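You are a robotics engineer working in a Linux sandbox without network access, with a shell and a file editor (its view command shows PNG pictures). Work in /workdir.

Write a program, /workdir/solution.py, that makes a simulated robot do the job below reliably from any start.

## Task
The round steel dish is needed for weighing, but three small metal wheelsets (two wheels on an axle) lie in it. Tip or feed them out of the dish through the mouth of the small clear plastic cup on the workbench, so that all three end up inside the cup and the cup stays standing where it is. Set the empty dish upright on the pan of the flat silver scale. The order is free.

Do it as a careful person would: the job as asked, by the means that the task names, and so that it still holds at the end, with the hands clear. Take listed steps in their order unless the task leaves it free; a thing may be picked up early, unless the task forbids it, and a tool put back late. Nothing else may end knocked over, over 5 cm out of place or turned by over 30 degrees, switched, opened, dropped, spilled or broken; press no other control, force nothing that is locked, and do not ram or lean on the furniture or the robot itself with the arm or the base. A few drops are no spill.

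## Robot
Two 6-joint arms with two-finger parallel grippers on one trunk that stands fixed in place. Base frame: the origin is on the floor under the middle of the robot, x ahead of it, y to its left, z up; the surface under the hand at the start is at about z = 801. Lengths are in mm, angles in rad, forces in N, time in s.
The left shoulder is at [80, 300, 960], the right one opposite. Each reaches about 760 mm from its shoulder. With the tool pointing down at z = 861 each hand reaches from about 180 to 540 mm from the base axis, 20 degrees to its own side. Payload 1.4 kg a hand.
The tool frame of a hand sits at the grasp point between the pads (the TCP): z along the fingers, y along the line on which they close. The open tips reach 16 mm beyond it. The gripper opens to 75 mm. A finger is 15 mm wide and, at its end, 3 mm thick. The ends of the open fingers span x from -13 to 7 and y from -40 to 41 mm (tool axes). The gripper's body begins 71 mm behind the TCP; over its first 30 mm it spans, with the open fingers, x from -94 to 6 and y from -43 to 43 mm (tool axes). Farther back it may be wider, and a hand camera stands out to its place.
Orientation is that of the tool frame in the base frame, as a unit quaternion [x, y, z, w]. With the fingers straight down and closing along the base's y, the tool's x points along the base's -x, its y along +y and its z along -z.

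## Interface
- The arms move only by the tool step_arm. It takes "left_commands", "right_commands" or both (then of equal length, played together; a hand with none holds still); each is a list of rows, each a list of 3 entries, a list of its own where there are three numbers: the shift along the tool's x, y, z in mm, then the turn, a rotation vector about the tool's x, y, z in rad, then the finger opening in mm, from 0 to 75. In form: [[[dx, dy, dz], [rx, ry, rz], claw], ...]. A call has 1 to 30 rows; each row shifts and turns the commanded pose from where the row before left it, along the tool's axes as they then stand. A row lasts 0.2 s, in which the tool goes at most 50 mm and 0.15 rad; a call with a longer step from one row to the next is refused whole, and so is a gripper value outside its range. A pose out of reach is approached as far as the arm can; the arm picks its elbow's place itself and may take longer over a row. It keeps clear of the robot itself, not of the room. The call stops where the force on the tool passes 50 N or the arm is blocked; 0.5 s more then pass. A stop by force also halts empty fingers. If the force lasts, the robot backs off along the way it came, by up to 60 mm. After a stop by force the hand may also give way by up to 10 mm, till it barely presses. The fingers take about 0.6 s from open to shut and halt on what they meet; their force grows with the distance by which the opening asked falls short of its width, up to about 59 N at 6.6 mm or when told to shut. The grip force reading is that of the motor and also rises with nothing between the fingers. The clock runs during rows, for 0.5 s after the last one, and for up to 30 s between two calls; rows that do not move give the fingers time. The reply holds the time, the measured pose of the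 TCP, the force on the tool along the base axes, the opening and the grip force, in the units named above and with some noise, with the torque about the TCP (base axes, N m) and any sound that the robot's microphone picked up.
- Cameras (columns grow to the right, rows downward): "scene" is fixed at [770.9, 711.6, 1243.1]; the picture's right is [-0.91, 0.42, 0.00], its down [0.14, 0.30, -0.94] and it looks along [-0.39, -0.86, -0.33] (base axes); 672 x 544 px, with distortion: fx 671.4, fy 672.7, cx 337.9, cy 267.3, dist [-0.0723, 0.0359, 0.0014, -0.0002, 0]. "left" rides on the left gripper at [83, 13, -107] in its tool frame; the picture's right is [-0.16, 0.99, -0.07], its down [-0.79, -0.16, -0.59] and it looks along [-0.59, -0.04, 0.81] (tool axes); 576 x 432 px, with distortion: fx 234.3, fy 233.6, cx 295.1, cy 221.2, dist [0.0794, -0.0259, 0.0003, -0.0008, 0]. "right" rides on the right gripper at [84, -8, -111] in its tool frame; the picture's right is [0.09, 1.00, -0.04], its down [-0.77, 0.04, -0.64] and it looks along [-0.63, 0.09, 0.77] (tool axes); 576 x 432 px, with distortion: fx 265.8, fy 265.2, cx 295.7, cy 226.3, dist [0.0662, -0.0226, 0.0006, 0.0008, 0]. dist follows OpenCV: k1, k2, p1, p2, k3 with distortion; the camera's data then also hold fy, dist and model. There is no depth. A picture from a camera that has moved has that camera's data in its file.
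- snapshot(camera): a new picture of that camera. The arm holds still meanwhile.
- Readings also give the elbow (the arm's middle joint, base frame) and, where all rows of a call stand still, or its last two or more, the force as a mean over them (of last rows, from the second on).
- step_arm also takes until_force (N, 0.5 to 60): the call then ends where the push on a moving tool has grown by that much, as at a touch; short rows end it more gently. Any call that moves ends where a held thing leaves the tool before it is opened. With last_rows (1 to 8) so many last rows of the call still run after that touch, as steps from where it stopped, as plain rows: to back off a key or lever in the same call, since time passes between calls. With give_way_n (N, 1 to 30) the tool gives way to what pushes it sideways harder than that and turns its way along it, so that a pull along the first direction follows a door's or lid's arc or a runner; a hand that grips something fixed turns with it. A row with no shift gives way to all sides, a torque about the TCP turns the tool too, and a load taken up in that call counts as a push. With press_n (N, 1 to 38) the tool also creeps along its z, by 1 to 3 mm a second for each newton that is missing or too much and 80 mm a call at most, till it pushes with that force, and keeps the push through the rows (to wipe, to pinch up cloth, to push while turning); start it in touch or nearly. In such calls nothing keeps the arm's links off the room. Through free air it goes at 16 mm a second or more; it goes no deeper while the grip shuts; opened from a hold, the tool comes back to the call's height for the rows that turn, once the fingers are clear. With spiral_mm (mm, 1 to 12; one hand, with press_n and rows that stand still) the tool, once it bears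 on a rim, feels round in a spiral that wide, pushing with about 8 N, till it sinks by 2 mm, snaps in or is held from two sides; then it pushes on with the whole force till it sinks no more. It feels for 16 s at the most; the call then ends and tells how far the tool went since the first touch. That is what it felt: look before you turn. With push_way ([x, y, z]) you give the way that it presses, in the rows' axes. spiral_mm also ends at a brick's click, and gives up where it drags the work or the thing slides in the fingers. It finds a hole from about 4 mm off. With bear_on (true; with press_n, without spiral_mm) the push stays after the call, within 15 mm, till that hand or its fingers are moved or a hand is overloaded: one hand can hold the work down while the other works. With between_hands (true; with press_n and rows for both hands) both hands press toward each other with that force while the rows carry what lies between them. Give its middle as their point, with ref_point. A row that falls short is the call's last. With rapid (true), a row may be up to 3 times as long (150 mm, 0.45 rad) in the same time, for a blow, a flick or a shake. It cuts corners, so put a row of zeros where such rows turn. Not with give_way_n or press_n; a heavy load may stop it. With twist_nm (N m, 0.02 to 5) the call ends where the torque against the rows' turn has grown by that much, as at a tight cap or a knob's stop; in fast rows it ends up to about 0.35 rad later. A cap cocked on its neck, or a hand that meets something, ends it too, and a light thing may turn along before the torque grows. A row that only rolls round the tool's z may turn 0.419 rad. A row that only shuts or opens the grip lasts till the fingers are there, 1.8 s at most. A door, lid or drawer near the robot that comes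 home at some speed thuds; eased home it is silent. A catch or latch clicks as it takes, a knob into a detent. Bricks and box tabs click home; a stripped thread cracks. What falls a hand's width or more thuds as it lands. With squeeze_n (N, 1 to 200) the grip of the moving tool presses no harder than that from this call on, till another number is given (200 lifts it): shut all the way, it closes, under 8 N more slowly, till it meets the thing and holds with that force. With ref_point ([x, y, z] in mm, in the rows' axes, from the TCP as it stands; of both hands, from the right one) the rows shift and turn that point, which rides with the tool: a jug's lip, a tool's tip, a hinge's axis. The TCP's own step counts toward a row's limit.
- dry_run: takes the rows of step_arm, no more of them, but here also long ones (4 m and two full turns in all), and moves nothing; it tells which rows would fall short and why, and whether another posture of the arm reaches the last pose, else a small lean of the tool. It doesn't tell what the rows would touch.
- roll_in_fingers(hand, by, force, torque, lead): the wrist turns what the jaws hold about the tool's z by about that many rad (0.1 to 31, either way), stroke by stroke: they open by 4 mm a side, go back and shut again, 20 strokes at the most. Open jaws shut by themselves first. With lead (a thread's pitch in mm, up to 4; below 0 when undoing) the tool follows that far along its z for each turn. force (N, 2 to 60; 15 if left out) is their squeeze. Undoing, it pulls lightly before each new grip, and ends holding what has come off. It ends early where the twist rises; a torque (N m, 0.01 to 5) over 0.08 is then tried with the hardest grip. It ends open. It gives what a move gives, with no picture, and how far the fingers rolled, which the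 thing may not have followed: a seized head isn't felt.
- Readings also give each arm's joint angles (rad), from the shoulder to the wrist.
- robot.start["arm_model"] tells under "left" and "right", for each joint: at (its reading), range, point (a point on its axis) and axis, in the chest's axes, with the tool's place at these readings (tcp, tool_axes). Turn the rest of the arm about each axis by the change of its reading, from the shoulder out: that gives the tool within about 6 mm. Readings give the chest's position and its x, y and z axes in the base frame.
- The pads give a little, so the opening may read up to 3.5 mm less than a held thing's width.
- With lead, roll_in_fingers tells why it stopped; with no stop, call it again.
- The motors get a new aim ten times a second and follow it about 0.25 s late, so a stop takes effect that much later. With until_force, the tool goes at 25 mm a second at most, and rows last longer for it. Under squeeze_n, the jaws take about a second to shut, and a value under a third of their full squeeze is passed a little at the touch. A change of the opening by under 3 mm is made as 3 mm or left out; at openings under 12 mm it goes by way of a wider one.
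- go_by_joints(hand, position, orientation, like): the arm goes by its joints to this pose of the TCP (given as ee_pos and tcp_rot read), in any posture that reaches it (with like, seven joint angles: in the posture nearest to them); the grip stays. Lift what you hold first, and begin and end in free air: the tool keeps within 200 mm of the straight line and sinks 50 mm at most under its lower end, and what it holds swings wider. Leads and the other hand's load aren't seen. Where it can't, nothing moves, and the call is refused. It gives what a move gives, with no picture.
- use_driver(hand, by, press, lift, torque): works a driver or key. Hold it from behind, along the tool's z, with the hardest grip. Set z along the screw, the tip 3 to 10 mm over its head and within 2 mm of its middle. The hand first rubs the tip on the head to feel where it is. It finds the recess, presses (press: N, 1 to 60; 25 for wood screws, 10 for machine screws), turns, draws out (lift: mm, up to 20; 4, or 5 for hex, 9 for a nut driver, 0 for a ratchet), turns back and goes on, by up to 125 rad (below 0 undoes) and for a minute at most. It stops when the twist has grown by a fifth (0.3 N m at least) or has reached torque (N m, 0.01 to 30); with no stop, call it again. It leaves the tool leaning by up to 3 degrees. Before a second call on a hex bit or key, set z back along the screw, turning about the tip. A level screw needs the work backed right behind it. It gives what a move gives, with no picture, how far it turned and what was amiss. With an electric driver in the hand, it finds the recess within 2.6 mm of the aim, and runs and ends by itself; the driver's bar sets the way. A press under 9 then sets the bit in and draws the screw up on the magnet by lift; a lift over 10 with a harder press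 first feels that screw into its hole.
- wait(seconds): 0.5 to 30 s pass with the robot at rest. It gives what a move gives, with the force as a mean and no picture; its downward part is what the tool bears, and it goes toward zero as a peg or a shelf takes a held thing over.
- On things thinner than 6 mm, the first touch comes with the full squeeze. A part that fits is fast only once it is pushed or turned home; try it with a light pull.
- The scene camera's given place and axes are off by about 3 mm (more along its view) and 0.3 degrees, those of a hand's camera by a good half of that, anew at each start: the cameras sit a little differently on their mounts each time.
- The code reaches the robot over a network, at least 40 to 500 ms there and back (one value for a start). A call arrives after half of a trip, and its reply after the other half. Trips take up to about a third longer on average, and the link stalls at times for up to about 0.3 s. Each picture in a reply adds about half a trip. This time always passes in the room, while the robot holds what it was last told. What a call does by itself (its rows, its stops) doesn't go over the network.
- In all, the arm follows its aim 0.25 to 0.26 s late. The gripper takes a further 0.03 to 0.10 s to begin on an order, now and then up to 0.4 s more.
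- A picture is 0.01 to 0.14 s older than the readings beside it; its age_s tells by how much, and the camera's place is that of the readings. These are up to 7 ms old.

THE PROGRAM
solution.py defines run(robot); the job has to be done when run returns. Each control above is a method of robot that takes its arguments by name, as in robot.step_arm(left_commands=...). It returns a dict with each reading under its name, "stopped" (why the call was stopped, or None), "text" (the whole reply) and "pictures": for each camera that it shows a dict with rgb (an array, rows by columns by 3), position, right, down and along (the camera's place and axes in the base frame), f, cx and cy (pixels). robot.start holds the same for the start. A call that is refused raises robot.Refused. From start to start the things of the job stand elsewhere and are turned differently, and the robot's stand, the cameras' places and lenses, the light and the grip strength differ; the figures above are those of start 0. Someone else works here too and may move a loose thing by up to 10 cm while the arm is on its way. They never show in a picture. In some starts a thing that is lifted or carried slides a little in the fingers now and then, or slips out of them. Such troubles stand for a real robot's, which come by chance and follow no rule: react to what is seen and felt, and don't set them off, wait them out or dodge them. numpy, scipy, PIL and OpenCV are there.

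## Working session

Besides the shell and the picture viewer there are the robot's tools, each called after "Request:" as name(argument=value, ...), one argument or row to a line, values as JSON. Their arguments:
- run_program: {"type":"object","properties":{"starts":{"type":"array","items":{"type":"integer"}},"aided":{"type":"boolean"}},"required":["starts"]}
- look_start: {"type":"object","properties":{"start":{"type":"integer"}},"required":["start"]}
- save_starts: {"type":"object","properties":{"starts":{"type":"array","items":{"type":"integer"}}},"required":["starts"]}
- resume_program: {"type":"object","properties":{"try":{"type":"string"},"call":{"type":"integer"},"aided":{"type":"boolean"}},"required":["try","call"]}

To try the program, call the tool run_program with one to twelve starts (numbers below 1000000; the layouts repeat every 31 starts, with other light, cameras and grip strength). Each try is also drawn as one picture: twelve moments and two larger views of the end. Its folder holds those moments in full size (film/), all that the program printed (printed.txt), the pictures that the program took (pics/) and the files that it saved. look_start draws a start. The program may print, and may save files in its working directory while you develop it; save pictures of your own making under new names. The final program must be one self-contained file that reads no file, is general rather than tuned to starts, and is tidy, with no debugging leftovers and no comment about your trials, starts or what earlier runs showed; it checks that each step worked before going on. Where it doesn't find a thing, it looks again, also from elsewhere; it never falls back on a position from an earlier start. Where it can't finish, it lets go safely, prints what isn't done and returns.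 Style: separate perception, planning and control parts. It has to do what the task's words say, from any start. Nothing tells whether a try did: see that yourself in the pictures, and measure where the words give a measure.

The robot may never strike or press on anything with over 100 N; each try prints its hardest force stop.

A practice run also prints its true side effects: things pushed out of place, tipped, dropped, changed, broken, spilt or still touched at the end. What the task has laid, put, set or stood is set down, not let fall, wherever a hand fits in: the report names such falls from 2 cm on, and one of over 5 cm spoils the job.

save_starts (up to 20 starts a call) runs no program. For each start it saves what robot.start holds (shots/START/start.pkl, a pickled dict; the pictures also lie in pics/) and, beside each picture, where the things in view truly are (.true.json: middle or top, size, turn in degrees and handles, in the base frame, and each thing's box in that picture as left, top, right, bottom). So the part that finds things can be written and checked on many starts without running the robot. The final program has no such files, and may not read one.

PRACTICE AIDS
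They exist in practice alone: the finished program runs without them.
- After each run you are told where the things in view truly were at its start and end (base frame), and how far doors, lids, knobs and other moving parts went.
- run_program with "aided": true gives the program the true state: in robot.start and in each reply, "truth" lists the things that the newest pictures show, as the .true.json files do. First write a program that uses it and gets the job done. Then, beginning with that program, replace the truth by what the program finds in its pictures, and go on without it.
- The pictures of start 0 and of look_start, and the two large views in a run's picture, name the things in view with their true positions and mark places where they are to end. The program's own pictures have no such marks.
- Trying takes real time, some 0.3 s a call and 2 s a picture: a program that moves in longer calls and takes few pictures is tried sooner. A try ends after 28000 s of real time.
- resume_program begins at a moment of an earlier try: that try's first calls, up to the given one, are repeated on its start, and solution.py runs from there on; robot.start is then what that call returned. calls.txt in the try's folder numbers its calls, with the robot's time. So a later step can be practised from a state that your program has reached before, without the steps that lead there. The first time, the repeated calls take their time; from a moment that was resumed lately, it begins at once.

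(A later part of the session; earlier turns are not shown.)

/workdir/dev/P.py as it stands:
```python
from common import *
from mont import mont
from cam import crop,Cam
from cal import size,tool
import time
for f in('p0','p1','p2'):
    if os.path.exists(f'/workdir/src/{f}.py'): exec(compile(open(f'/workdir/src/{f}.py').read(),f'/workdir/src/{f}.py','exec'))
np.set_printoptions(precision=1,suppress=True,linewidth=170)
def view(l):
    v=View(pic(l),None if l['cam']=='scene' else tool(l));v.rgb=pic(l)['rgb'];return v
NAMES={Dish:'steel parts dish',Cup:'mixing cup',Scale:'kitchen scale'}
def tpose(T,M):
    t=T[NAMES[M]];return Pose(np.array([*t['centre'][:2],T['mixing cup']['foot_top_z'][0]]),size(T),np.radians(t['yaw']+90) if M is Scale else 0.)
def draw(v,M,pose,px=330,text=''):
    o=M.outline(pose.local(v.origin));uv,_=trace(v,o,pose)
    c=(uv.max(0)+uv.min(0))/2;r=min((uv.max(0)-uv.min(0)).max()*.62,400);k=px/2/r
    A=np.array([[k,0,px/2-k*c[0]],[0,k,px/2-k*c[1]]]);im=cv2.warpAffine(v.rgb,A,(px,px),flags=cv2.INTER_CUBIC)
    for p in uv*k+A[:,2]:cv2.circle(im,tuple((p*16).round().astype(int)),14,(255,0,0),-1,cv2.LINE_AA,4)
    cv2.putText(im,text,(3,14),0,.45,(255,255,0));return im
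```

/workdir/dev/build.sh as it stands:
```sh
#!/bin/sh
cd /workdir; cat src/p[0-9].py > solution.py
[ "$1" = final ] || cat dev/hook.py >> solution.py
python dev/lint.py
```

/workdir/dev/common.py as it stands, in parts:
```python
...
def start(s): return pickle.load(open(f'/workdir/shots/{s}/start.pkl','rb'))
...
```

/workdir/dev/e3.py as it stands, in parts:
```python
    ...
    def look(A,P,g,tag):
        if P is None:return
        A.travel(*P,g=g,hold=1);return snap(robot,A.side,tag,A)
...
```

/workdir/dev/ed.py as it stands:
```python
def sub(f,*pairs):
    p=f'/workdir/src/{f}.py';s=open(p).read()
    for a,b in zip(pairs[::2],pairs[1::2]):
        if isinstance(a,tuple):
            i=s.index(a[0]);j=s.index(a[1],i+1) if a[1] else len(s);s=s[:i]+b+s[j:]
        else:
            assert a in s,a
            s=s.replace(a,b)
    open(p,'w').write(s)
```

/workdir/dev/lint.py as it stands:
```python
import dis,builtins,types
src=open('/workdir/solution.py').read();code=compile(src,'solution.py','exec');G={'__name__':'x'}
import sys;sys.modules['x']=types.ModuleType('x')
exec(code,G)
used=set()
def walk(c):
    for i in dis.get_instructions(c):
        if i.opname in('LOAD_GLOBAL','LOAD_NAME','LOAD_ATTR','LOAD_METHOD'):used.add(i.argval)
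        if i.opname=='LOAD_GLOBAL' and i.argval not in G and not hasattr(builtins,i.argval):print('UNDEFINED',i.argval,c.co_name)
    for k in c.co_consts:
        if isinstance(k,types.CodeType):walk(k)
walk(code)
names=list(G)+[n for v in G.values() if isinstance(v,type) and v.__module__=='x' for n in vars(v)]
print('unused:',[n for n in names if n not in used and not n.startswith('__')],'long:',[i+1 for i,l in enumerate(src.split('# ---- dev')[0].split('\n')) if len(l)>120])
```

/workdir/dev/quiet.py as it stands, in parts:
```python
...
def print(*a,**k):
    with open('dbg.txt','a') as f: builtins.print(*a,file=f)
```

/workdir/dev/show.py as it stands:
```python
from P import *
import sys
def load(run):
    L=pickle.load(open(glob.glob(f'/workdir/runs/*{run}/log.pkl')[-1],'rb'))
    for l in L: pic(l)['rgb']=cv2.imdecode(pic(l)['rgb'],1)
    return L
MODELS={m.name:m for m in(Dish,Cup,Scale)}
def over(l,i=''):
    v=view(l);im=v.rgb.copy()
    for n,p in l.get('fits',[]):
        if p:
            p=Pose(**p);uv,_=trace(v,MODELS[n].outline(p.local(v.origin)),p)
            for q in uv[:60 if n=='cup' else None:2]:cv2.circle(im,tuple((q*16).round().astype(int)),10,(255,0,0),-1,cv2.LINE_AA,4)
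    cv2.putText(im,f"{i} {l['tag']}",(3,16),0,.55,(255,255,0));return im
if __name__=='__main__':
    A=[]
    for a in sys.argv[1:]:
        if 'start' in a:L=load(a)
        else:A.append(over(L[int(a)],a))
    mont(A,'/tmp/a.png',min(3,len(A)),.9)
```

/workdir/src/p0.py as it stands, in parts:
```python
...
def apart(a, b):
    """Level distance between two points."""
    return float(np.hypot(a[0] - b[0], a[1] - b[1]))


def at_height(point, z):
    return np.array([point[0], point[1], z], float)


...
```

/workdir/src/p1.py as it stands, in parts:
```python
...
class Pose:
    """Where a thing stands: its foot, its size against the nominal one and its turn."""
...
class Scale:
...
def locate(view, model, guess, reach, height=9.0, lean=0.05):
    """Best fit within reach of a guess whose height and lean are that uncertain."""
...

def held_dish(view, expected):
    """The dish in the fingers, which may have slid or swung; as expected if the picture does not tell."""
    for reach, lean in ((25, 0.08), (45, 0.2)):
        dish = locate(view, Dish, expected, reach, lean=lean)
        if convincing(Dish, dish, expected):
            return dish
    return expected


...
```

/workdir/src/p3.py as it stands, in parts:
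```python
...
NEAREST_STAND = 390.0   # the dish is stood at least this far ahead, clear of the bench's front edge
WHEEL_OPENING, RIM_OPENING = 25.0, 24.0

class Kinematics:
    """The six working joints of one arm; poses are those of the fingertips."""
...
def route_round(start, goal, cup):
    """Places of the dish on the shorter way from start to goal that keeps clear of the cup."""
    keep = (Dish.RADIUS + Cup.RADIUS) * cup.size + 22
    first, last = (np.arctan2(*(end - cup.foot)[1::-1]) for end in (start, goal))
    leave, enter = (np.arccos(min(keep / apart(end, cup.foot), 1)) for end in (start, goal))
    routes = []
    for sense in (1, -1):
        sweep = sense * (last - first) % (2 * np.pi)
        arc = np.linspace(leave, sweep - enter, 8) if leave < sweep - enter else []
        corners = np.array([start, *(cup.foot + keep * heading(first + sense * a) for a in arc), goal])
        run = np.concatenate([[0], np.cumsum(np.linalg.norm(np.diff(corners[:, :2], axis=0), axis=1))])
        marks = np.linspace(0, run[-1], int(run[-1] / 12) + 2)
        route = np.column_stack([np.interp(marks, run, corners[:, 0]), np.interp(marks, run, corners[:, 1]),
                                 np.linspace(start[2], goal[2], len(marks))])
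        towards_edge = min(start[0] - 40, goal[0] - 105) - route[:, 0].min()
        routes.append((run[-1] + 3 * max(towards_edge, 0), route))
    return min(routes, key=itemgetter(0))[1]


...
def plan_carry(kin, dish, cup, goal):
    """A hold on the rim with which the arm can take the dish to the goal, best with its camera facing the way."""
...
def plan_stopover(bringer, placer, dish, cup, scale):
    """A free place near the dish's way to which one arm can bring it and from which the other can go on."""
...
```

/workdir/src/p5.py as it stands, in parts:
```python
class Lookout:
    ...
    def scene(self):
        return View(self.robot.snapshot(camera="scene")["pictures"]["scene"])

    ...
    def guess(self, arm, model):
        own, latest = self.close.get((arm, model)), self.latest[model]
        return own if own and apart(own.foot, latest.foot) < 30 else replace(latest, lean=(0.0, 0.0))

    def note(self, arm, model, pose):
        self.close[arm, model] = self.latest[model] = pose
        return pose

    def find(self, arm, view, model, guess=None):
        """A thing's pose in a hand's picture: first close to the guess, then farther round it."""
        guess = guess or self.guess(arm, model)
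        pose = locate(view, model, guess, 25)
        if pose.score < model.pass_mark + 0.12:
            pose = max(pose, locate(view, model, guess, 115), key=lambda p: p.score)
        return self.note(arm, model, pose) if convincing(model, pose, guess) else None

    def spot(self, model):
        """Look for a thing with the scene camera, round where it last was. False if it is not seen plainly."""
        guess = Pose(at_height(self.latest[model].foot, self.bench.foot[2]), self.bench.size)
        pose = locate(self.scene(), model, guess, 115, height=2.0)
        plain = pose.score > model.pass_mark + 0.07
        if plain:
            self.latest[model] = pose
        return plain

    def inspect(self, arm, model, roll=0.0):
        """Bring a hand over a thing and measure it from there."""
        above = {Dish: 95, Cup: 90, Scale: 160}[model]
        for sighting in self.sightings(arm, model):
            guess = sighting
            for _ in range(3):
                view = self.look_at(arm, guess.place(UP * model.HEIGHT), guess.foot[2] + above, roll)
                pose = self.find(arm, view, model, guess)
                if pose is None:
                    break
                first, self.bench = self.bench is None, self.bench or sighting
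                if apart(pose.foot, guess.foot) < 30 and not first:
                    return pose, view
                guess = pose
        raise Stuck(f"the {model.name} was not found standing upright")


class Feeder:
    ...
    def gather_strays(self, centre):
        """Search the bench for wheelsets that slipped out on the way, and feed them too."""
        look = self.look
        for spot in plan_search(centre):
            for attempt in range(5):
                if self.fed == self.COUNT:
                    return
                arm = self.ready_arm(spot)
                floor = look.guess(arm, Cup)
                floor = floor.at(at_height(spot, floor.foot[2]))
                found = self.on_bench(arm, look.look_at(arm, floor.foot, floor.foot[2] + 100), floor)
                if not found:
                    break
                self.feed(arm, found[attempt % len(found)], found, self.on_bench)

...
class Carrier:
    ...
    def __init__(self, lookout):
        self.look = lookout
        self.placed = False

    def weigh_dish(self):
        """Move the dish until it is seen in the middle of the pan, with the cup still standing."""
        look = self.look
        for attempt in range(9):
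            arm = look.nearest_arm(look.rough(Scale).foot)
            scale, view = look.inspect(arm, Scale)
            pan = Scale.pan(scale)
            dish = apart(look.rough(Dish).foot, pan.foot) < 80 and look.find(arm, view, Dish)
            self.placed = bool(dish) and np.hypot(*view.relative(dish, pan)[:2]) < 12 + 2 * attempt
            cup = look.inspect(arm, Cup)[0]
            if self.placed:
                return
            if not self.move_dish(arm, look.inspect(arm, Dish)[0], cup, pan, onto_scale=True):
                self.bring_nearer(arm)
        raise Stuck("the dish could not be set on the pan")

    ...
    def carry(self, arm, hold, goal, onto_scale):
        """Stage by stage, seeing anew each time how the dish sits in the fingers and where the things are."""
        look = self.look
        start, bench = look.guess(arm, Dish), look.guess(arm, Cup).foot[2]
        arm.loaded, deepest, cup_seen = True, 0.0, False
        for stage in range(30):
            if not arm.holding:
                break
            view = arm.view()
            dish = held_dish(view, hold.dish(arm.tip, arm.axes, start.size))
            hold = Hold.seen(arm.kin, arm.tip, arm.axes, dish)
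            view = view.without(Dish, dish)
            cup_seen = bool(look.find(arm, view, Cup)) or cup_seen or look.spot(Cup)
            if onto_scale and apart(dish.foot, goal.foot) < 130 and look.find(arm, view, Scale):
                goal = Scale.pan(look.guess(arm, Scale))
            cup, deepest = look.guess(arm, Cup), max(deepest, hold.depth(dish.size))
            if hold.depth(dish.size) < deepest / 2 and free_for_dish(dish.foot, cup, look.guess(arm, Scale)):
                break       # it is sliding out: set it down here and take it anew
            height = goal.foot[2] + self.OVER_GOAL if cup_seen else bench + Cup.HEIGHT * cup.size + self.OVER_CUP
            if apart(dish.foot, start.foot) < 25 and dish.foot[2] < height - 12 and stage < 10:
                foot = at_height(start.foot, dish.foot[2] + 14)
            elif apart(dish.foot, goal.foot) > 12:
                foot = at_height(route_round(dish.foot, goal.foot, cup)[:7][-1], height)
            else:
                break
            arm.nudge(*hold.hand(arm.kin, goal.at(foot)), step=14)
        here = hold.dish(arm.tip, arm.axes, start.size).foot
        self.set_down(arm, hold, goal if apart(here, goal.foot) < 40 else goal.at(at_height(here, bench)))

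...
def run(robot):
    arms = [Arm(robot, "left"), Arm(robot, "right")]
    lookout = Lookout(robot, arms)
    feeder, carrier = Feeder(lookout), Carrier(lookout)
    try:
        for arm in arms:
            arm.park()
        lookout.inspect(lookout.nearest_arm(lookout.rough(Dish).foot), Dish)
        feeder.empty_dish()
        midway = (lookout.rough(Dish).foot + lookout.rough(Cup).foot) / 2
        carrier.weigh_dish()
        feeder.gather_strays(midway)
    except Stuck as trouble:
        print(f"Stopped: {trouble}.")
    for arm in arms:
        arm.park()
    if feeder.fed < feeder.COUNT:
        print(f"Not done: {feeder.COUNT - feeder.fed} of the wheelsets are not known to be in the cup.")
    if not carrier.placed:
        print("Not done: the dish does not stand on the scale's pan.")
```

```bash
cd /workdir && python - <<'EOF'
def sub(f,*pairs):
    p=f'src/{f}.py'; s=open(p).read()
    for a,b in pairs:
        assert s.count(a)==1,(a,s.count(a)); s=s.replace(a,b)
    open(p,'w').write(s)
sub('p1',('''def held_dish(view, expected):''','''def spot(view, model, guess):
    """A thing seen from afar or at a slant, which needs its height to be known. None if it is not seen plainly."""
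    pose = locate(view, model, guess, 115, height=2.0)
    return pose if pose.score > model.pass_mark + 0.07 else None


def held_dish(view, expected):'''.replace('def spot(','def glimpse(')))
sub('p3',("* cup.size + 22","* cup.size + CUP_BERTH"),
("WHEEL_OPENING, RIM_OPENING =","CUP_BERTH = 29.0        # gap between the rims of the carried dish and the cup\nWHEEL_OPENING, RIM_OPENING ="))
s=open('src/p5.py').read()
old=s[s.index("    def spot(self, model):"):s.index("    def inspect(self")]
sub('p5',(old,'''    def track_by_hand(self, arm, view, model, measured):
        """Find a thing that this arm has measured from close by in a picture taken in passing."""
        pose = glimpse(view, model, measured)
        return pose and self.note(arm, model, pose)

    def track_in_scene(self, model):
        """Find a thing with the scene camera, round where it last was."""
        last = self.latest[model]
        pose = glimpse(self.scene(), model, Pose(at_height(last.foot, self.bench.foot[2]), self.bench.size))
        self.latest[model] = pose or last
        return pose

'''),
("""        start, bench = look.guess(arm, Dish), look.guess(arm, Cup).foot[2]
        arm.loaded, deepest, cup_seen = True, 0.0, False
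""","""        start, measured_cup = look.guess(arm, Dish), look.guess(arm, Cup)
        bench, deepest, cup_seen = measured_cup.foot[2], 0.0, None
        arm.loaded = True
"""),
("cup_seen = bool(look.find(arm, view, Cup)) or cup_seen or look.spot(Cup)","cup_seen = look.track_by_hand(arm, view, Cup, measured_cup) or cup_seen or look.track_in_scene(Cup)"),
("""        self.placed = False
""","""        self.placed = False
        self.cup_shift = 0.0
"""),
("""        look = self.look
        for attempt in range(9):
""","""        look, cup_before = self.look, None
        for attempt in range(9):
"""),
("""            cup = look.inspect(arm, Cup)[0]
            if self.placed:
""","""            cup = look.inspect(arm, Cup)[0]
            cup_before = cup_before or cup
            self.cup_shift = apart(cup.foot, cup_before.foot)
            if self.placed:
"""),
("""on the scale's pan.")
""","""on the scale's pan.")
    if carrier.cup_shift > 15:
        print(f"Not done: the cup stands {carrier.cup_shift:.0f} mm from where it stood.")
"""))
EOF
dev/build.sh; ls shots | wc -l; cd dev; cat > feas.py <<'EOF'
from show import *
import json
exec(open('/workdir/src/p3.py').read())
from multiprocessing import Pool
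def one(a):
    global CUP_BERTH
    n,CUP_BERTH=a
    st=pickle.load(open(f'/workdir/shots/{n}/start.pkl','rb'));T={}
    for f in glob.glob(f'/workdir/shots/{n}/pics/*.true.json'):
        j=json.load(open(f));j=j if isinstance(j,list) else j.get('things',j.get('truth'))
        T.update({t['name']:t for t in j})
    l,r=Kinematics(st,'left'),Kinematics(st,'right');rng=np.random.default_rng(n);s='';xs=[]
    for k in range(4):
        try:d,c,sc=(tpose(T,M) for M in(Dish,Cup,Scale))
        except KeyError:return f'{n}:?'
        for p in(d,c,sc):p.foot=p.foot+rng.normal(0,4,3);p.lean=tuple(rng.normal(0,.035,2))
        pan=Scale.pan(sc).foot
        if plan_carry(r,d,c,pan):s+='.'
        else:
            try:d=plan_stopover(l,r,d,c,sc);s+='s'
            except Stuck:s+='X'
        R=route_round(d.foot,pan,c);xs+=[R[:,0].min(),R[:,0].max()]
    return f'{n}:{s}({min(xs):.0f}-{max(xs):.0f})'
if __name__=='__main__':
    with Pool(2) as p:
        for b in(22.,29.):print(b,*p.map(one,[(n,b) for n in range(31)],1))
EOF
time OMP_NUM_THREADS=1 python feas.py
```

```text
unused: ['sys'] long: []
40
22.0 0:....(472-557) 1:ssss(500-532) 2:....(371-491) 3:ssss(528-581) 4:....(377-462) 5:ss.s(536-556) 6:....(408-566) 7:....(317-428) 8:....(434-506) 9:.s..(457-583) 10:....(481-511) 11:ssss(360-593) 12:....(430-466) 13:....(480-538) 14:....(323-442) 15:....(483-526) 16:....(417-572) 17:....(432-489) 18:....(467-581) 19:....(419-532) 20:s.ss(483-616) 21:.s..(499-554) 22:....(500-519) 23:....(456-570) 24:....(441-543) 25:....(438-490) 26:....(478-540) 27:....(350-457) 28:....(403-477) 29:....(401-473) 30:....(466-557)
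29.0 0:....(472-564) 1:ssss(500-535) 2:s.ss(364-614) 3:ssss(528-586) 4:....(370-462) 5:ss.s(536-564) 6:....(408-573) 7:....(310-428) 8:....(434-513) 9:.s..(464-590) 10:....(481-512) 11:ssss(346-596) 12:....(430-466) 13:....(480-545) 14:....(315-442) 15:....(483-527) 16:....(417-579) 17:....(432-496) 18:....(467-588) 19:....(419-539) 20:s.ss(483-623) 21:.s..(499-561) 22:....(500-526) 23:....(456-577) 24:....(441-550) 25:....(438-497) 26:....(478-547) 27:....(343-457) 28:....(403-484) 29:....(394-473) 30:....(466-564)
real	0m6.268s
user	0m11.454s
sys	0m0.179s
```

Request:
run_program(
  starts=[40013,188,197,206,193,200,202,204],
  aided=true,
)

```text
start 40013: the program ran to its end; ended at 277 s after 179 calls; force stops 0; side effects: none; picture: runs/028_start40013/film.png
truly, at the start (base frame, mm): spare wheelset middle [468.0, 202.0, 760.0], turned -77.0 degrees; mixing cup middle [455.0, 17.0, 766.0], turned -28.0 degrees; spare wheelset middle [479.0, 150.0, 760.0], turned -77.0 degrees; spare wheelset middle [436.0, 168.0, 760.0], turned -77.0 degrees; steel parts dish middle [460.0, 173.0, 762.0], turned -77.0 degrees; kitchen scale pan top [479.0, -234.0, 759.0], turned -92.0 degrees; kitchen scale tare button middle [379.0, -282.0, 760.0], slid to -0.0 (shut 0.0, open 2.0); kitchen scale middle [462.0, -233.0, 750.0], turned -92.0 degrees
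truly, at the end (base frame, mm): spare wheelset middle [449.0, 18.0, 751.0], turned 146.0 degrees; mixing cup middle [453.0, 16.0, 766.0], turned -31.0 degrees; spare wheelset middle [448.0, 12.0, 752.0], turned -143.0 degrees; spare wheelset middle [454.0, 16.0, 752.0], turned -130.0 degrees; steel parts dish middle [486.0, -236.0, 779.0], turned -116.0 degrees; kitchen scale pan top [479.0, -234.0, 759.0], turned -92.0 degrees; kitchen scale tare button middle [379.0, -282.0, 760.0], slid to -0.0 (shut 0.0, open 2.0); kitchen scale middle [462.0, -233.0, 750.0], turned -92.0 degrees
truly, parts that move: kitchen scale tare button slides from 0 (shut) to 2 (open) mm: -0 at the start, -0 to -0 on the way, -0 at the end; rear truck turns from 0 (shut) to 4 (open) degrees: 0 at the start, 0 to 0 on the way, 0 at the end; motor flywheel turns from 0 (shut) to 360 (open) degrees: 0 at the start, 0 to 0 on the way, 0 at the end; harness socket turns from -25 (shut) to 90 (open) degrees: -25 at the start, -25 to -25 on the way, -25 at the end; wire harness turns from -100 (shut) to 0 (open) degrees: -0 at the start, -0 to -0 on the way, -0 at the end; top pedestal drawer slides from 0 (shut) to 431 (open) mm: 0 at the start, 0 to 0 on the way, 0 at the end; front truck turns from 0 (shut) to 4 (open) degrees: -0 at the start, -0 to -0 on the way, -0 at the end; rear coupler turns from 0 (shut) to 18 (open) degrees: 0 at the start, 0 to 0 on the way, 0 at the end

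start 188: the program ran to its end; ended at 293 s after 205 calls; force stops 0; side effects: none; picture: runs/028_start188/film.png
truly, at the start (base frame, mm): spare wheelset middle [470.0, 235.0, 773.0], turned -79.0 degrees; mixing cup middle [487.0, 66.0, 779.0], turned 11.0 degrees; spare wheelset middle [480.0, 183.0, 773.0], turned -79.0 degrees; spare wheelset middle [438.0, 201.0, 773.0], turned -79.0 degrees; steel parts dish middle [461.0, 206.0, 775.0], turned -79.0 degrees; kitchen scale pan top [487.0, -172.0, 772.0], turned -77.0 degrees; kitchen scale tare button middle [402.0, -246.0, 773.0], slid to -0.0 (shut 0.0, open 2.0); kitchen scale middle [470.0, -176.0, 763.0], turned -77.0 degrees; steel probe middle [590.0, 480.0, 757.0], turned -76.0 degrees
truly, at the end (base frame, mm): spare wheelset middle [492.0, 64.0, 764.0], turned -92.0 degrees; mixing cup middle [487.0, 63.0, 779.0], turned 12.0 degrees; spare wheelset middle [476.0, 67.0, 774.0], turned -111.0 degrees; spare wheelset middle [492.0, 54.0, 769.0], turned 69.0 degrees; steel parts dish middle [487.0, -177.0, 792.0], turned -123.0 degrees; kitchen scale pan top [487.0, -172.0, 772.0], turned -77.0 degrees; kitchen scale tare button middle [402.0, -246.0, 773.0], slid to -0.0 (shut 0.0, open 2.0); kitchen scale middle [470.0, -176.0, 763.0], turned -77.0 degrees
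truly, parts that move: kitchen scale tare button slides from 0 (shut) to 2 (open) mm: -0 at the start, -0 to -0 on the way, -0 at the end; rear truck turns from 0 (shut) to 4 (open) degrees: 0 at the start, 0 to 0 on the way, 0 at the end; motor flywheel turns from 0 (shut) to 360 (open) degrees: 0 at the start, 0 to 0 on the way, 0 at the end; harness socket turns from -25 (shut) to 90 (open) degrees: -25 at the start, -25 to -25 on the way, -25 at the end; rear coupler turns from 0 (shut) to 18 (open) degrees: 0 at the start, 0 to 0 on the way, 0 at the end; top pedestal drawer slides from 0 (shut) to 435 (open) mm: 0 at the start, 0 to 0 on the way, 0 at the end; wire harness turns from -100 (shut) to 0 (open) degrees: -0 at the start, -0 to -0 on the way, -0 at the end; second stand right roller turns from 0 (shut) to 360 (open) degrees: -0.3 at the start, -0.3 to -0.3 on the way, -0.3 at the end

start 197: the program ran to its end; ended at 293 s after 188 calls; force stops 0; side effects: none; picture: runs/028_start197/film.png
truly, at the start (base frame, mm): spare wheelset middle [493.0, 264.0, 835.0], turned -93.0 degrees; mixing cup middle [480.0, 105.0, 841.0], turned 63.0 degrees; spare wheelset middle [490.0, 206.0, 835.0], turned -93.0 degrees; spare wheelset middle [450.0, 237.0, 835.0], turned -93.0 degrees; steel parts dish middle [476.0, 235.0, 836.0], turned -93.0 degrees; kitchen scale pan top [510.0, -171.0, 833.0], turned -89.0 degrees; kitchen scale tare button middle [404.0, -231.0, 834.0], slid to -0.0 (shut 0.0, open 2.0); kitchen scale middle [492.0, -172.0, 824.0], turned -89.0 degrees; steel probe middle [605.0, 524.0, 817.0], turned -105.0 degrees; rear truck middle [746.0, 507.0, 842.0], turned to 0.0 degrees (shut 0.0, open 4.0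); soldering iron cord middle [776.0, -140.0, 819.0]; sound decoder middle [721.0, 573.0, 876.0], turned -70.0 degrees; motor flywheel middle [720.0, 575.0, 860.0], turned to 0.0 degrees (shut 0.0, open 360.0); locomotive chassis middle [722.0, 570.0, 856.0], turned -70.0 degrees; wire harness middle [707.0, 616.0, 893.0], turned to -0.0 degrees (shut -100.0, open 0.0); second stand right roller middle [705.0, 617.0, 828.0], turned to 0.1 degrees (shut 0.0, open 360.0)
truly, at the end (base frame, mm): spare wheelset middle [477.0, 99.0, 824.0], turned -140.0 degrees; mixing cup middle [481.0, 105.0, 841.0], turned 62.0 degrees; spare wheelset middle [483.0, 110.0, 824.0], turned -136.0 degrees; steel parts dish middle [516.0, -173.0, 855.0], turned -145.0 degrees; kitchen scale pan top [510.0, -171.0, 833.0], turned -89.0 degrees; kitchen scale tare button middle [404.0, -231.0, 834.0], slid to -0.0 (shut 0.0, open 2.0); kitchen scale middle [492.0, -172.0, 824.0], turned -89.0 degrees; steel probe middle [605.0, 524.0, 817.0], turned -105.0 degrees
truly, parts that move: kitchen scale tare button slides from 0 (shut) to 2 (open) mm: -0 at the start, -0 to -0 on the way, -0 at the end; rear truck turns from 0 (shut) to 4 (open) degrees: 0 at the start, 0 to 0 on the way, 0 at the end; motor flywheel turns from 0 (shut) to 360 (open) degrees: 0 at the start, 0 to 0 on the way, 0 at the end; wire harness turns from -100 (shut) to 0 (open) degrees: -0 at the start, -0 to -0 on the way, -0 at the end; second stand right roller turns from 0 (shut) to 360 (open) degrees: 0.1 at the start, 0.1 to 0.1 on the way, 0.1 at the end; harness socket turns from -25 (shut) to 90 (open) degrees: -25 at the start, -25 to -25 on the way, -25 at the end; rear coupler turns from 0 (shut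) to 18 (open) degrees: 0 at the start, 0 to 0 on the way, 0 at the end; top pedestal drawer slides from 0 (shut) to 473 (open) mm: 0 at the start, 0 to 0 on the way, 0 at the end

start 206: the program ran to its end; ended at 228 s after 154 calls; force stops 0; side effects: none; picture: runs/028_start206/film.png
truly, at the start (base frame, mm): spare wheelset middle [524.0, 213.0, 865.0], turned -73.0 degrees; mixing cup middle [482.0, -29.0, 871.0], turned -176.0 degrees; spare wheelset middle [541.0, 156.0, 865.0], turned -73.0 degrees; spare wheelset middle [492.0, 172.0, 865.0], turned -73.0 degrees; steel parts dish middle [517.0, 180.0, 866.0], turned -73.0 degrees; kitchen scale pan top [493.0, -244.0, 863.0], turned -100.0 degrees; kitchen scale tare button middle [372.0, -281.0, 864.0], slid to -0.0 (shut 0.0, open 2.0); kitchen scale middle [474.0, -240.0, 854.0], turned -100.0 degrees; soldering iron cord middle [754.0, -248.0, 848.0]; steel probe middle [729.0, 503.0, 847.0], turned -87.0 degrees; soldering iron middle [817.0, -117.0, 884.0], turned -1.0 degrees; locomotive chassis middle [803.0, 482.0, 887.0], turned -77.0 degrees; motor flywheel middle [802.0, 487.0, 891.0], turned to 0.0 degrees (shut 0.0, open 360.0)
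truly, at the end (base frame, mm): mixing cup middle [486.0, -31.0, 871.0], turned -176.0 degrees; spare wheelset middle [481.0, -34.0, 855.0], turned -129.0 degrees; spare wheelset middle [491.0, -32.0, 854.0], turned -118.0 degrees; steel parts dish middle [497.0, -250.0, 886.0], turned -121.0 degrees; kitchen scale pan top [493.0, -244.0, 863.0], turned -100.0 degrees; kitchen scale tare button middle [372.0, -281.0, 864.0], slid to -0.0 (shut 0.0, open 2.0); kitchen scale middle [474.0, -240.0, 854.0], turned -100.0 degrees
truly, parts that move: kitchen scale tare button slides from 0 (shut) to 2 (open) mm: -0 at the start, -0 to -0 on the way, -0 at the end; motor flywheel turns from 0 (shut) to 360 (open) degrees: 0 at the start, 0 to 0 on the way, 0 at the end; rear truck turns from 0 (shut) to 4 (open) degrees: 0 at the start, 0 to 0 on the way, 0 at the end; rear coupler turns from 0 (shut) to 18 (open) degrees: -0 at the start, -0 to -0 on the way, -0 at the end; top pedestal drawer slides from 0 (shut) to 487 (open) mm: 0 at the start, 0 to 0 on the way, 0 at the end; wire harness turns from -100 (shut) to 0 (open) degrees: -0 at the start, -0 to -0 on the way, -0 at the end; harness socket turns from -25 (shut) to 90 (open) degrees: -25 at the start, -25 to -25 on the way, -25 at the end; second stand right roller turns from 0 (shut) to 360 (open) degrees: 0.1 at the start, 0.1 to 0.1 on the way, 0.1 at the end

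start 193: the program ran to its end; ended at 263 s after 184 calls; force stops 0; side effects: none; picture: runs/028_start193/film.png
truly, at the start (base frame, mm): spare wheelset middle [445.0, 175.0, 769.0], turned -103.0 degrees; mixing cup middle [441.0, -24.0, 774.0], turned 150.0 degrees; spare wheelset middle [433.0, 124.0, 769.0], turned -103.0 degrees; spare wheelset middle [402.0, 158.0, 769.0], turned -103.0 degrees; steel parts dish middle [425.0, 153.0, 770.0], turned -103.0 degrees; kitchen scale pan top [422.0, -205.0, 767.0], turned -85.0 degrees; kitchen scale middle [405.0, -207.0, 759.0], turned -85.0 degrees; kitchen scale tare button middle [328.0, -266.0, 768.0], slid to -0.0 (shut 0.0, open 2.0); steel probe middle [613.0, 391.0, 753.0], turned -57.0 degrees
truly, at the end (base frame, mm): spare wheelset middle [441.0, -20.0, 759.0], turned -132.0 degrees; mixing cup middle [441.0, -24.0, 774.0], turned 150.0 degrees; spare wheelset middle [441.0, -21.0, 762.0], turned 144.0 degrees; spare wheelset middle [436.0, -28.0, 759.0], turned -134.0 degrees; steel parts dish middle [432.0, -208.0, 787.0], turned -148.0 degrees; kitchen scale pan top [422.0, -205.0, 767.0], turned -85.0 degrees; kitchen scale tare button middle [328.0, -266.0, 768.0], slid to -0.0 (shut 0.0, open 2.0); kitchen scale middle [405.0, -207.0, 759.0], turned -85.0 degrees
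truly, parts that move: kitchen scale tare button slides from 0 (shut) to 2 (open) mm: -0 at the start, -0 to -0 on the way, -0 at the end; rear truck turns from 0 (shut) to 4 (open) degrees: 0 at the start, 0 to 0 on the way, 0 at the end; motor flywheel turns from 0 (shut) to 360 (open) degrees: 0 at the start, 0 to 0 on the way, 0 at the end; rear coupler turns from 0 (shut) to 18 (open) degrees: 0 at the start, 0 to 0 on the way, 0 at the end; top pedestal drawer slides from 0 (shut) to 433 (open) mm: 0 at the start, 0 to 0 on the way, 0 at the end; front truck turns from 0 (shut) to 4 (open) degrees: -0 at the start, -0 to -0 on the way, -0 at the end; rear truck trailing wheelset turns from 0 (shut) to 360 (open) degrees: 0 at the start, 0 to 0 on the way, 0 at the end; fourth stand right roller turns from 0 (shut) to 360 (open) degrees: -0.3 at the start, -0.3 to -0.3 on the way, -0.3 at the end

start 200: the program ran to its end; ended at 240 s after 148 calls; force stops 0; side effects: none; picture: runs/028_start200/film.png
truly, at the start (base frame, mm): spare wheelset middle [453.0, 224.0, 828.0], turned -87.0 degrees; mixing cup middle [451.0, 36.0, 834.0], turned -52.0 degrees; spare wheelset middle [455.0, 166.0, 828.0], turned -87.0 degrees; spare wheelset middle [413.0, 193.0, 828.0], turned -87.0 degrees; steel parts dish middle [439.0, 194.0, 830.0], turned -87.0 degrees; kitchen scale pan top [426.0, -177.0, 827.0], turned -92.0 degrees; kitchen scale tare button middle [317.0, -229.0, 828.0], slid to -0.0 (shut 0.0, open 2.0); kitchen scale middle [407.0, -176.0, 817.0], turned -92.0 degrees; steel probe middle [591.0, 481.0, 811.0], turned -110.0 degrees; soldering iron cord middle [697.0, -235.0, 812.0]; sound decoder middle [714.0,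 488.0, 869.0], turned -77.0 degrees; motor flywheel middle [713.0, 491.0, 853.0], turned to 0.0 degrees (shut 0.0, open 360.0); locomotive chassis middle [714.0, 486.0, 849.0], turned -77.0 degrees; soldering iron middle [724.0, -88.0, 847.0], turned -1.0 degrees; wire harness middle [706.0, 533.0, 886.0], turned to -0.0 degrees (shut -100.0, open 0.0); harness socket middle [705.0, 538.0, 899.0], turned to -25.0 degrees (shut -25.0, open 90.0)
truly, at the end (base frame, mm): spare wheelset middle [450.0, 42.0, 818.0], turned 91.0 degrees; mixing cup middle [452.0, 35.0, 834.0], turned -52.0 degrees; spare wheelset middle [459.0, 39.0, 823.0], turned 155.0 degrees; spare wheelset middle [450.0, 28.0, 818.0], turned 52.0 degrees; steel parts dish middle [433.0, -178.0, 848.0], turned -123.0 degrees; kitchen scale pan top [426.0, -177.0, 827.0], turned -92.0 degrees; kitchen scale tare button middle [317.0, -229.0, 828.0], slid to -0.0 (shut 0.0, open 2.0); kitchen scale middle [407.0, -176.0, 817.0], turned -92.0 degrees
truly, parts that move: kitchen scale tare button slides from 0 (shut) to 2 (open) mm: -0 at the start, -0 to -0 on the way, -0 at the end; motor flywheel turns from 0 (shut) to 360 (open) degrees: 0 at the start, 0 to 0 on the way, 0 at the end; wire harness turns from -100 (shut) to 0 (open) degrees: -0 at the start, -0 to -0 on the way, -0 at the end; harness socket turns from -25 (shut) to 90 (open) degrees: -25 at the start, -25 to -25 on the way, -25 at the end; rear coupler turns from 0 (shut) to 18 (open) degrees: 0 at the start, 0 to 0 on the way, 0 at the end; rear truck turns from 0 (shut) to 4 (open) degrees: 0 at the start, 0 to 0 on the way, 0 at the end; rear truck trailing wheelset turns from 0 (shut) to 360 (open) degrees: 0 at the start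, 0 to 0 on the way, 0 at the end; second stand right roller turns from 0 (shut) to 360 (open) degrees: -0.3 at the start, -0.3 to -0.3 on the way, -0.3 at the end

start 202: the program ran to its end; ended at 279 s after 154 calls; force stops 0; side effects: none; picture: runs/028_start202/film.png
truly, at the start (base frame, mm): spare wheelset middle [424.0, 192.0, 844.0], turned -72.0 degrees; mixing cup middle [446.0, -3.0, 850.0], turned 105.0 degrees; spare wheelset middle [443.0, 136.0, 844.0], turned -72.0 degrees; spare wheelset middle [394.0, 151.0, 844.0], turned -72.0 degrees; steel parts dish middle [419.0, 159.0, 845.0], turned -72.0 degrees; kitchen scale pan top [449.0, -251.0, 842.0], turned -91.0 degrees; kitchen scale tare button middle [338.0, -306.0, 843.0], slid to -0.0 (shut 0.0, open 2.0); kitchen scale middle [430.0, -250.0, 833.0], turned -91.0 degrees; steel probe middle [607.0, 459.0, 826.0], turned -82.0 degrees; soldering iron cord middle [691.0, -268.0, 828.0]; orange motor lead middle [690.0, 457.0, 885.0], turned to 0.0 degrees (shut 0.0, open 40.0); rear truck middle [717.0, 398.0, 851.0], turned to 0.0 degrees (shut 0.0, open 4.0); roller stand middle [721.0, 385.0, 833.0], turned -74.0 degrees; sound decoder middle [698.0, 466.0, 886.0], turned -74.0 degrees; motor flywheel middle [697.0, 468.0, 870.0], turned to 0.0 degrees (shut 0.0, open 360.0); locomotive chassis middle [698.0, 463.0, 865.0], turned -74.0 degrees
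truly, at the end (base frame, mm): spare wheelset middle [445.0, -3.0, 833.0], turned -164.0 degrees; mixing cup middle [448.0, -2.0, 850.0], turned 105.0 degrees; spare wheelset middle [453.0, -11.0, 837.0], turned 87.0 degrees; spare wheelset middle [443.0, 0.0, 835.0], turned -110.0 degrees; steel parts dish middle [458.0, -255.0, 864.0], turned -119.0 degrees; kitchen scale pan top [449.0, -251.0, 842.0], turned -91.0 degrees; kitchen scale tare button middle [338.0, -306.0, 843.0], slid to -0.0 (shut 0.0, open 2.0); kitchen scale middle [430.0, -250.0, 833.0], turned -91.0 degrees; steel probe middle [607.0, 459.0, 826.0], turned -82.0 degrees
truly, parts that move: kitchen scale tare button slides from 0 (shut) to 2 (open) mm: -0 at the start, -0 to -0 on the way, -0 at the end; orange motor lead turns from 0 (shut) to 40 (open) degrees: 0 at the start, 0 to 0 on the way, 0 at the end; rear truck turns from 0 (shut) to 4 (open) degrees: 0 at the start, 0 to 0 on the way, 0 at the end; motor flywheel turns from 0 (shut) to 360 (open) degrees: 0 at the start, 0 to 0 on the way, 0 at the end; wire harness turns from -100 (shut) to 0 (open) degrees: -0 at the start, -0 to -0 on the way, -0 at the end; rear coupler turns from 0 (shut) to 18 (open) degrees: 0 at the start, 0 to 0 on the way, 0 at the end; rear truck trailing wheelset turns from 0 (shut) to 360 (open) degrees: 0 at the start, 0 to 0 on the way, 0 at the end; harness socket turns from -25 (shut) to 90 (open) degrees: -25 at the start, -25 to -25 on the way, -25 at the end

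start 204: the program ran to its end; ended at 207 s after 139 calls; force stops 0; side effects: none; picture: runs/028_start204/film.png
truly, at the start (base frame, mm): spare wheelset middle [518.0, 183.0, 855.0], turned -74.0 degrees; mixing cup middle [450.0, -4.0, 861.0], turned -14.0 degrees; spare wheelset middle [534.0, 126.0, 855.0], turned -74.0 degrees; spare wheelset middle [485.0, 143.0, 855.0], turned -74.0 degrees; steel parts dish middle [511.0, 150.0, 857.0], turned -74.0 degrees; kitchen scale pan top [471.0, -267.0, 854.0], turned -89.0 degrees; kitchen scale tare button middle [363.0, -328.0, 855.0], slid to -0.0 (shut 0.0, open 2.0); kitchen scale middle [452.0, -268.0, 844.0], turned -89.0 degrees; soldering iron cord middle [738.0, -255.0, 839.0]; soldering iron middle [805.0, -149.0, 874.0], turned -3.0 degrees; soldering iron stand middle [823.0, -150.0, 860.0], turned -93.0 degrees; locomotive chassis middle [819.0, 443.0, 877.0], turned -80.0 degrees
truly, at the end (base frame, mm): spare wheelset middle [453.0, -14.0, 851.0], turned -67.0 degrees; mixing cup middle [450.0, -5.0, 861.0], turned -13.0 degrees; spare wheelset middle [442.0, -3.0, 850.0], turned 29.0 degrees; spare wheelset middle [444.0, -8.0, 848.0], turned 142.0 degrees; steel parts dish middle [478.0, -270.0, 876.0], turned -116.0 degrees; kitchen scale pan top [471.0, -267.0, 854.0], turned -89.0 degrees; kitchen scale tare button middle [363.0, -328.0, 855.0], slid to -0.0 (shut 0.0, open 2.0); kitchen scale middle [452.0, -268.0, 844.0], turned -89.0 degrees
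truly, parts that move: kitchen scale tare button slides from 0 (shut) to 2 (open) mm: -0 at the start, -0 to -0 on the way, -0 at the end; rear truck turns from 0 (shut) to 4 (open) degrees: 0 at the start, 0 to 0 on the way, 0 at the end; motor flywheel turns from 0 (shut) to 360 (open) degrees: 0 at the start, 0 to 0 on the way, 0 at the end; top pedestal drawer slides from 0 (shut) to 482 (open) mm: 0 at the start, 0 to 0 on the way, 0 at the end; second stand right roller turns from 0 (shut) to 360 (open) degrees: -0.3 at the start, -0.3 to -0.3 on the way, -0.3 at the end; front truck trailing wheelset turns from 0 (shut) to 360 (open) degrees: -0 at the start, -0 to -0 on the way, -0 at the end; wire harness turns from -100 (shut) to 0 (open) degrees: -0 at the start, -0 to -0 on the way, -0 at the end; harness socket turns from -25 (shut) to 90 (open) degrees: -25 at the start, -25 to -25 on the way, -25 at the end
```

```bash
cd /workdir && python dev/sum.py 028; cat runs/028_*/printed.txt; cd dev; cat > gaps.py <<'EOF'
from show import *
for d in sorted(glob.glob(f'/workdir/runs/{sys.argv[1]}_*')):
    L=pickle.load(open(d+'/log.pkl','rb'));cup=None;g=[]
    for l in L:
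        T={t['name']:t for t in l['truth']};cup=T.get('mixing cup',cup)
        if 'view<carry' in l['tag'] and 'steel parts dish' in T:
            c=T['steel parts dish']['centre'];s=dict(l['fits'])['dish']['size']
            g.append(f"{apart(c,cup['centre'])-102.1*s:.0f}^{c[2]-22*s-cup['foot_top_z'][0]:.0f}")
    print(d[-5:],*g)
EOF
python gaps.py 028
```

```text
188 : (z3 -10,-2) (z0 -4,-2) g9.2 (z2 -7,-1) g9.2 (z3 -7,-0) g9.2 nocarry carry carry {'dish': 0.74, 'cup': 0.7, 'scale': 0.6} 
193 : survey (z4 -13,-5) (z0 -1,-1) (z0 -5,-2) g9.2 (z2 -10,-2) (z0 -3,-1) g9.1 (z1 -7,-1) g9.2 carry {'dish': 0.83, 'cup': 0.72, 'scale': 0.48} 
197 : (z4 -11,-3) (z0 -5,-0) g10.2 (z2 -9,0) g10.0 (z2 -9,1) g10.0 nocarry carry carry {'dish': 0.83, 'cup': 0.74, 'scale': 0.59} 
200 : (z0 ) g10.0 (z-0 -4,0) g10.0 (z-1 -2,-1) g10.0 carry {'dish': 0.87, 'cup': 0.72, 'scale': 0.55} 
202 : (z2 -8,-4) g10.3 (z1 -7,-1) g10.3 (z2 -8,-4) g10.3 carry {'dish': 0.85, 'cup': 0.72, 'scale': 0.69} 
204 : (z1 -6,-1) g10.6 (z2 -6,0) g10.8 (z1 -5,-1) g10.6 carry {'dish': 0.85, 'cup': 0.76, 'scale': 0.59} 
206 : (z5 -10,-2) g10.7 CUP[ 3 -2]@9 (z3 -8,-1) g10.8 (z4 -12,-0) (z1 -6,-2) g10.8 carry {'dish': 0.85, 'cup': 0.64, 'scale': 0.54} 
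40013 : (z-4 -1,-2) (z0 -7,-2) g9.5 (z-2 -3,-1) g9.5 (z-3 -4,-0) g9.5 carry {'dish': 0.86, 'cup': 0.73, 'scale': 0.7} 
rt188 49^0 57^1 53^13 31^21 21^0 17^1 15^2 18^14 20^30 20^39 21^54 36^68 38^32 34^35 34^34 68^36 121^44 143^42
rt193 76^2 71^1 73^6 78^17 78^32 42^38 34^40 38^41 29^44 37^37 76^45 90^41
rt197 23^2 26^3 28^12 32^17 18^3 17^2 17^3 21^17 20^32 27^29 32^36 27^37 36^38 72^39 121^38 176^43
rt200 54^1 50^1 47^3 57^21 52^28 26^36 24^40 28^41 26^42 49^41 93^41 113^40
rt202 53^0 47^2 43^7 49^16 50^32 32^38 26^37 27^25 26^36 32^42 59^38 109^39 145^42
rt204 60^0 54^1 46^2 58^20 25^21 26^30 28^33 34^34 65^35 108^38 159^37
rt206 96^1 91^1 95^1 96^15 99^31 58^35 28^38 31^44 28^44 35^46 62^45 117^41
40013 64^1 58^2 53^3 64^23 63^27 63^40 63^51 35^40 33^29 31^26 36^38 61^39 110^39 160^45
```

```bash
cd /workdir && sed -i 's/min(start\[0\] - 40, goal\[0\] - 105)/min(start[0] - 45, goal[0] - 112)/' src/p3.py && grep -n towards_edge src/p3.py && dev/build.sh && cd dev && sed -i 's/for b in(22.,29.)/for b in(29.,)/' feas.py && OMP_NUM_THREADS=1 python feas.py; python -c "print([n%31 for n in (50026,50005,50014,50023,50030,50031,50027,50025,50021,50029,50012,50009)])"
```

```text
222:        towards_edge = min(start[0] - 45, goal[0] - 112) - route[:, 0].min()
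223:        routes.append((run[-1] + 3 * max(towards_edge, 0), route))
unused: ['sys'] long: []
29.0 0:....(472-564) 1:ssss(500-535) 2:....(364-491) 3:ssss(528-586) 4:....(370-462) 5:ss.s(536-564) 6:....(408-573) 7:....(310-428) 8:....(434-513) 9:.s..(464-590) 10:....(481-512) 11:ssss(346-596) 12:....(430-466) 13:....(480-545) 14:....(315-442) 15:....(483-527) 16:....(417-579) 17:....(432-496) 18:....(467-588) 19:....(419-539) 20:s.ss(483-623) 21:.s..(499-561) 22:....(500-526) 23:....(456-577) 24:....(441-550) 25:....(438-497) 26:....(478-547) 27:....(343-457) 28:....(403-484) 29:....(394-473) 30:....(466-564)
[23, 2, 11, 20, 27, 28, 24, 22, 18, 26, 9, 6]
```

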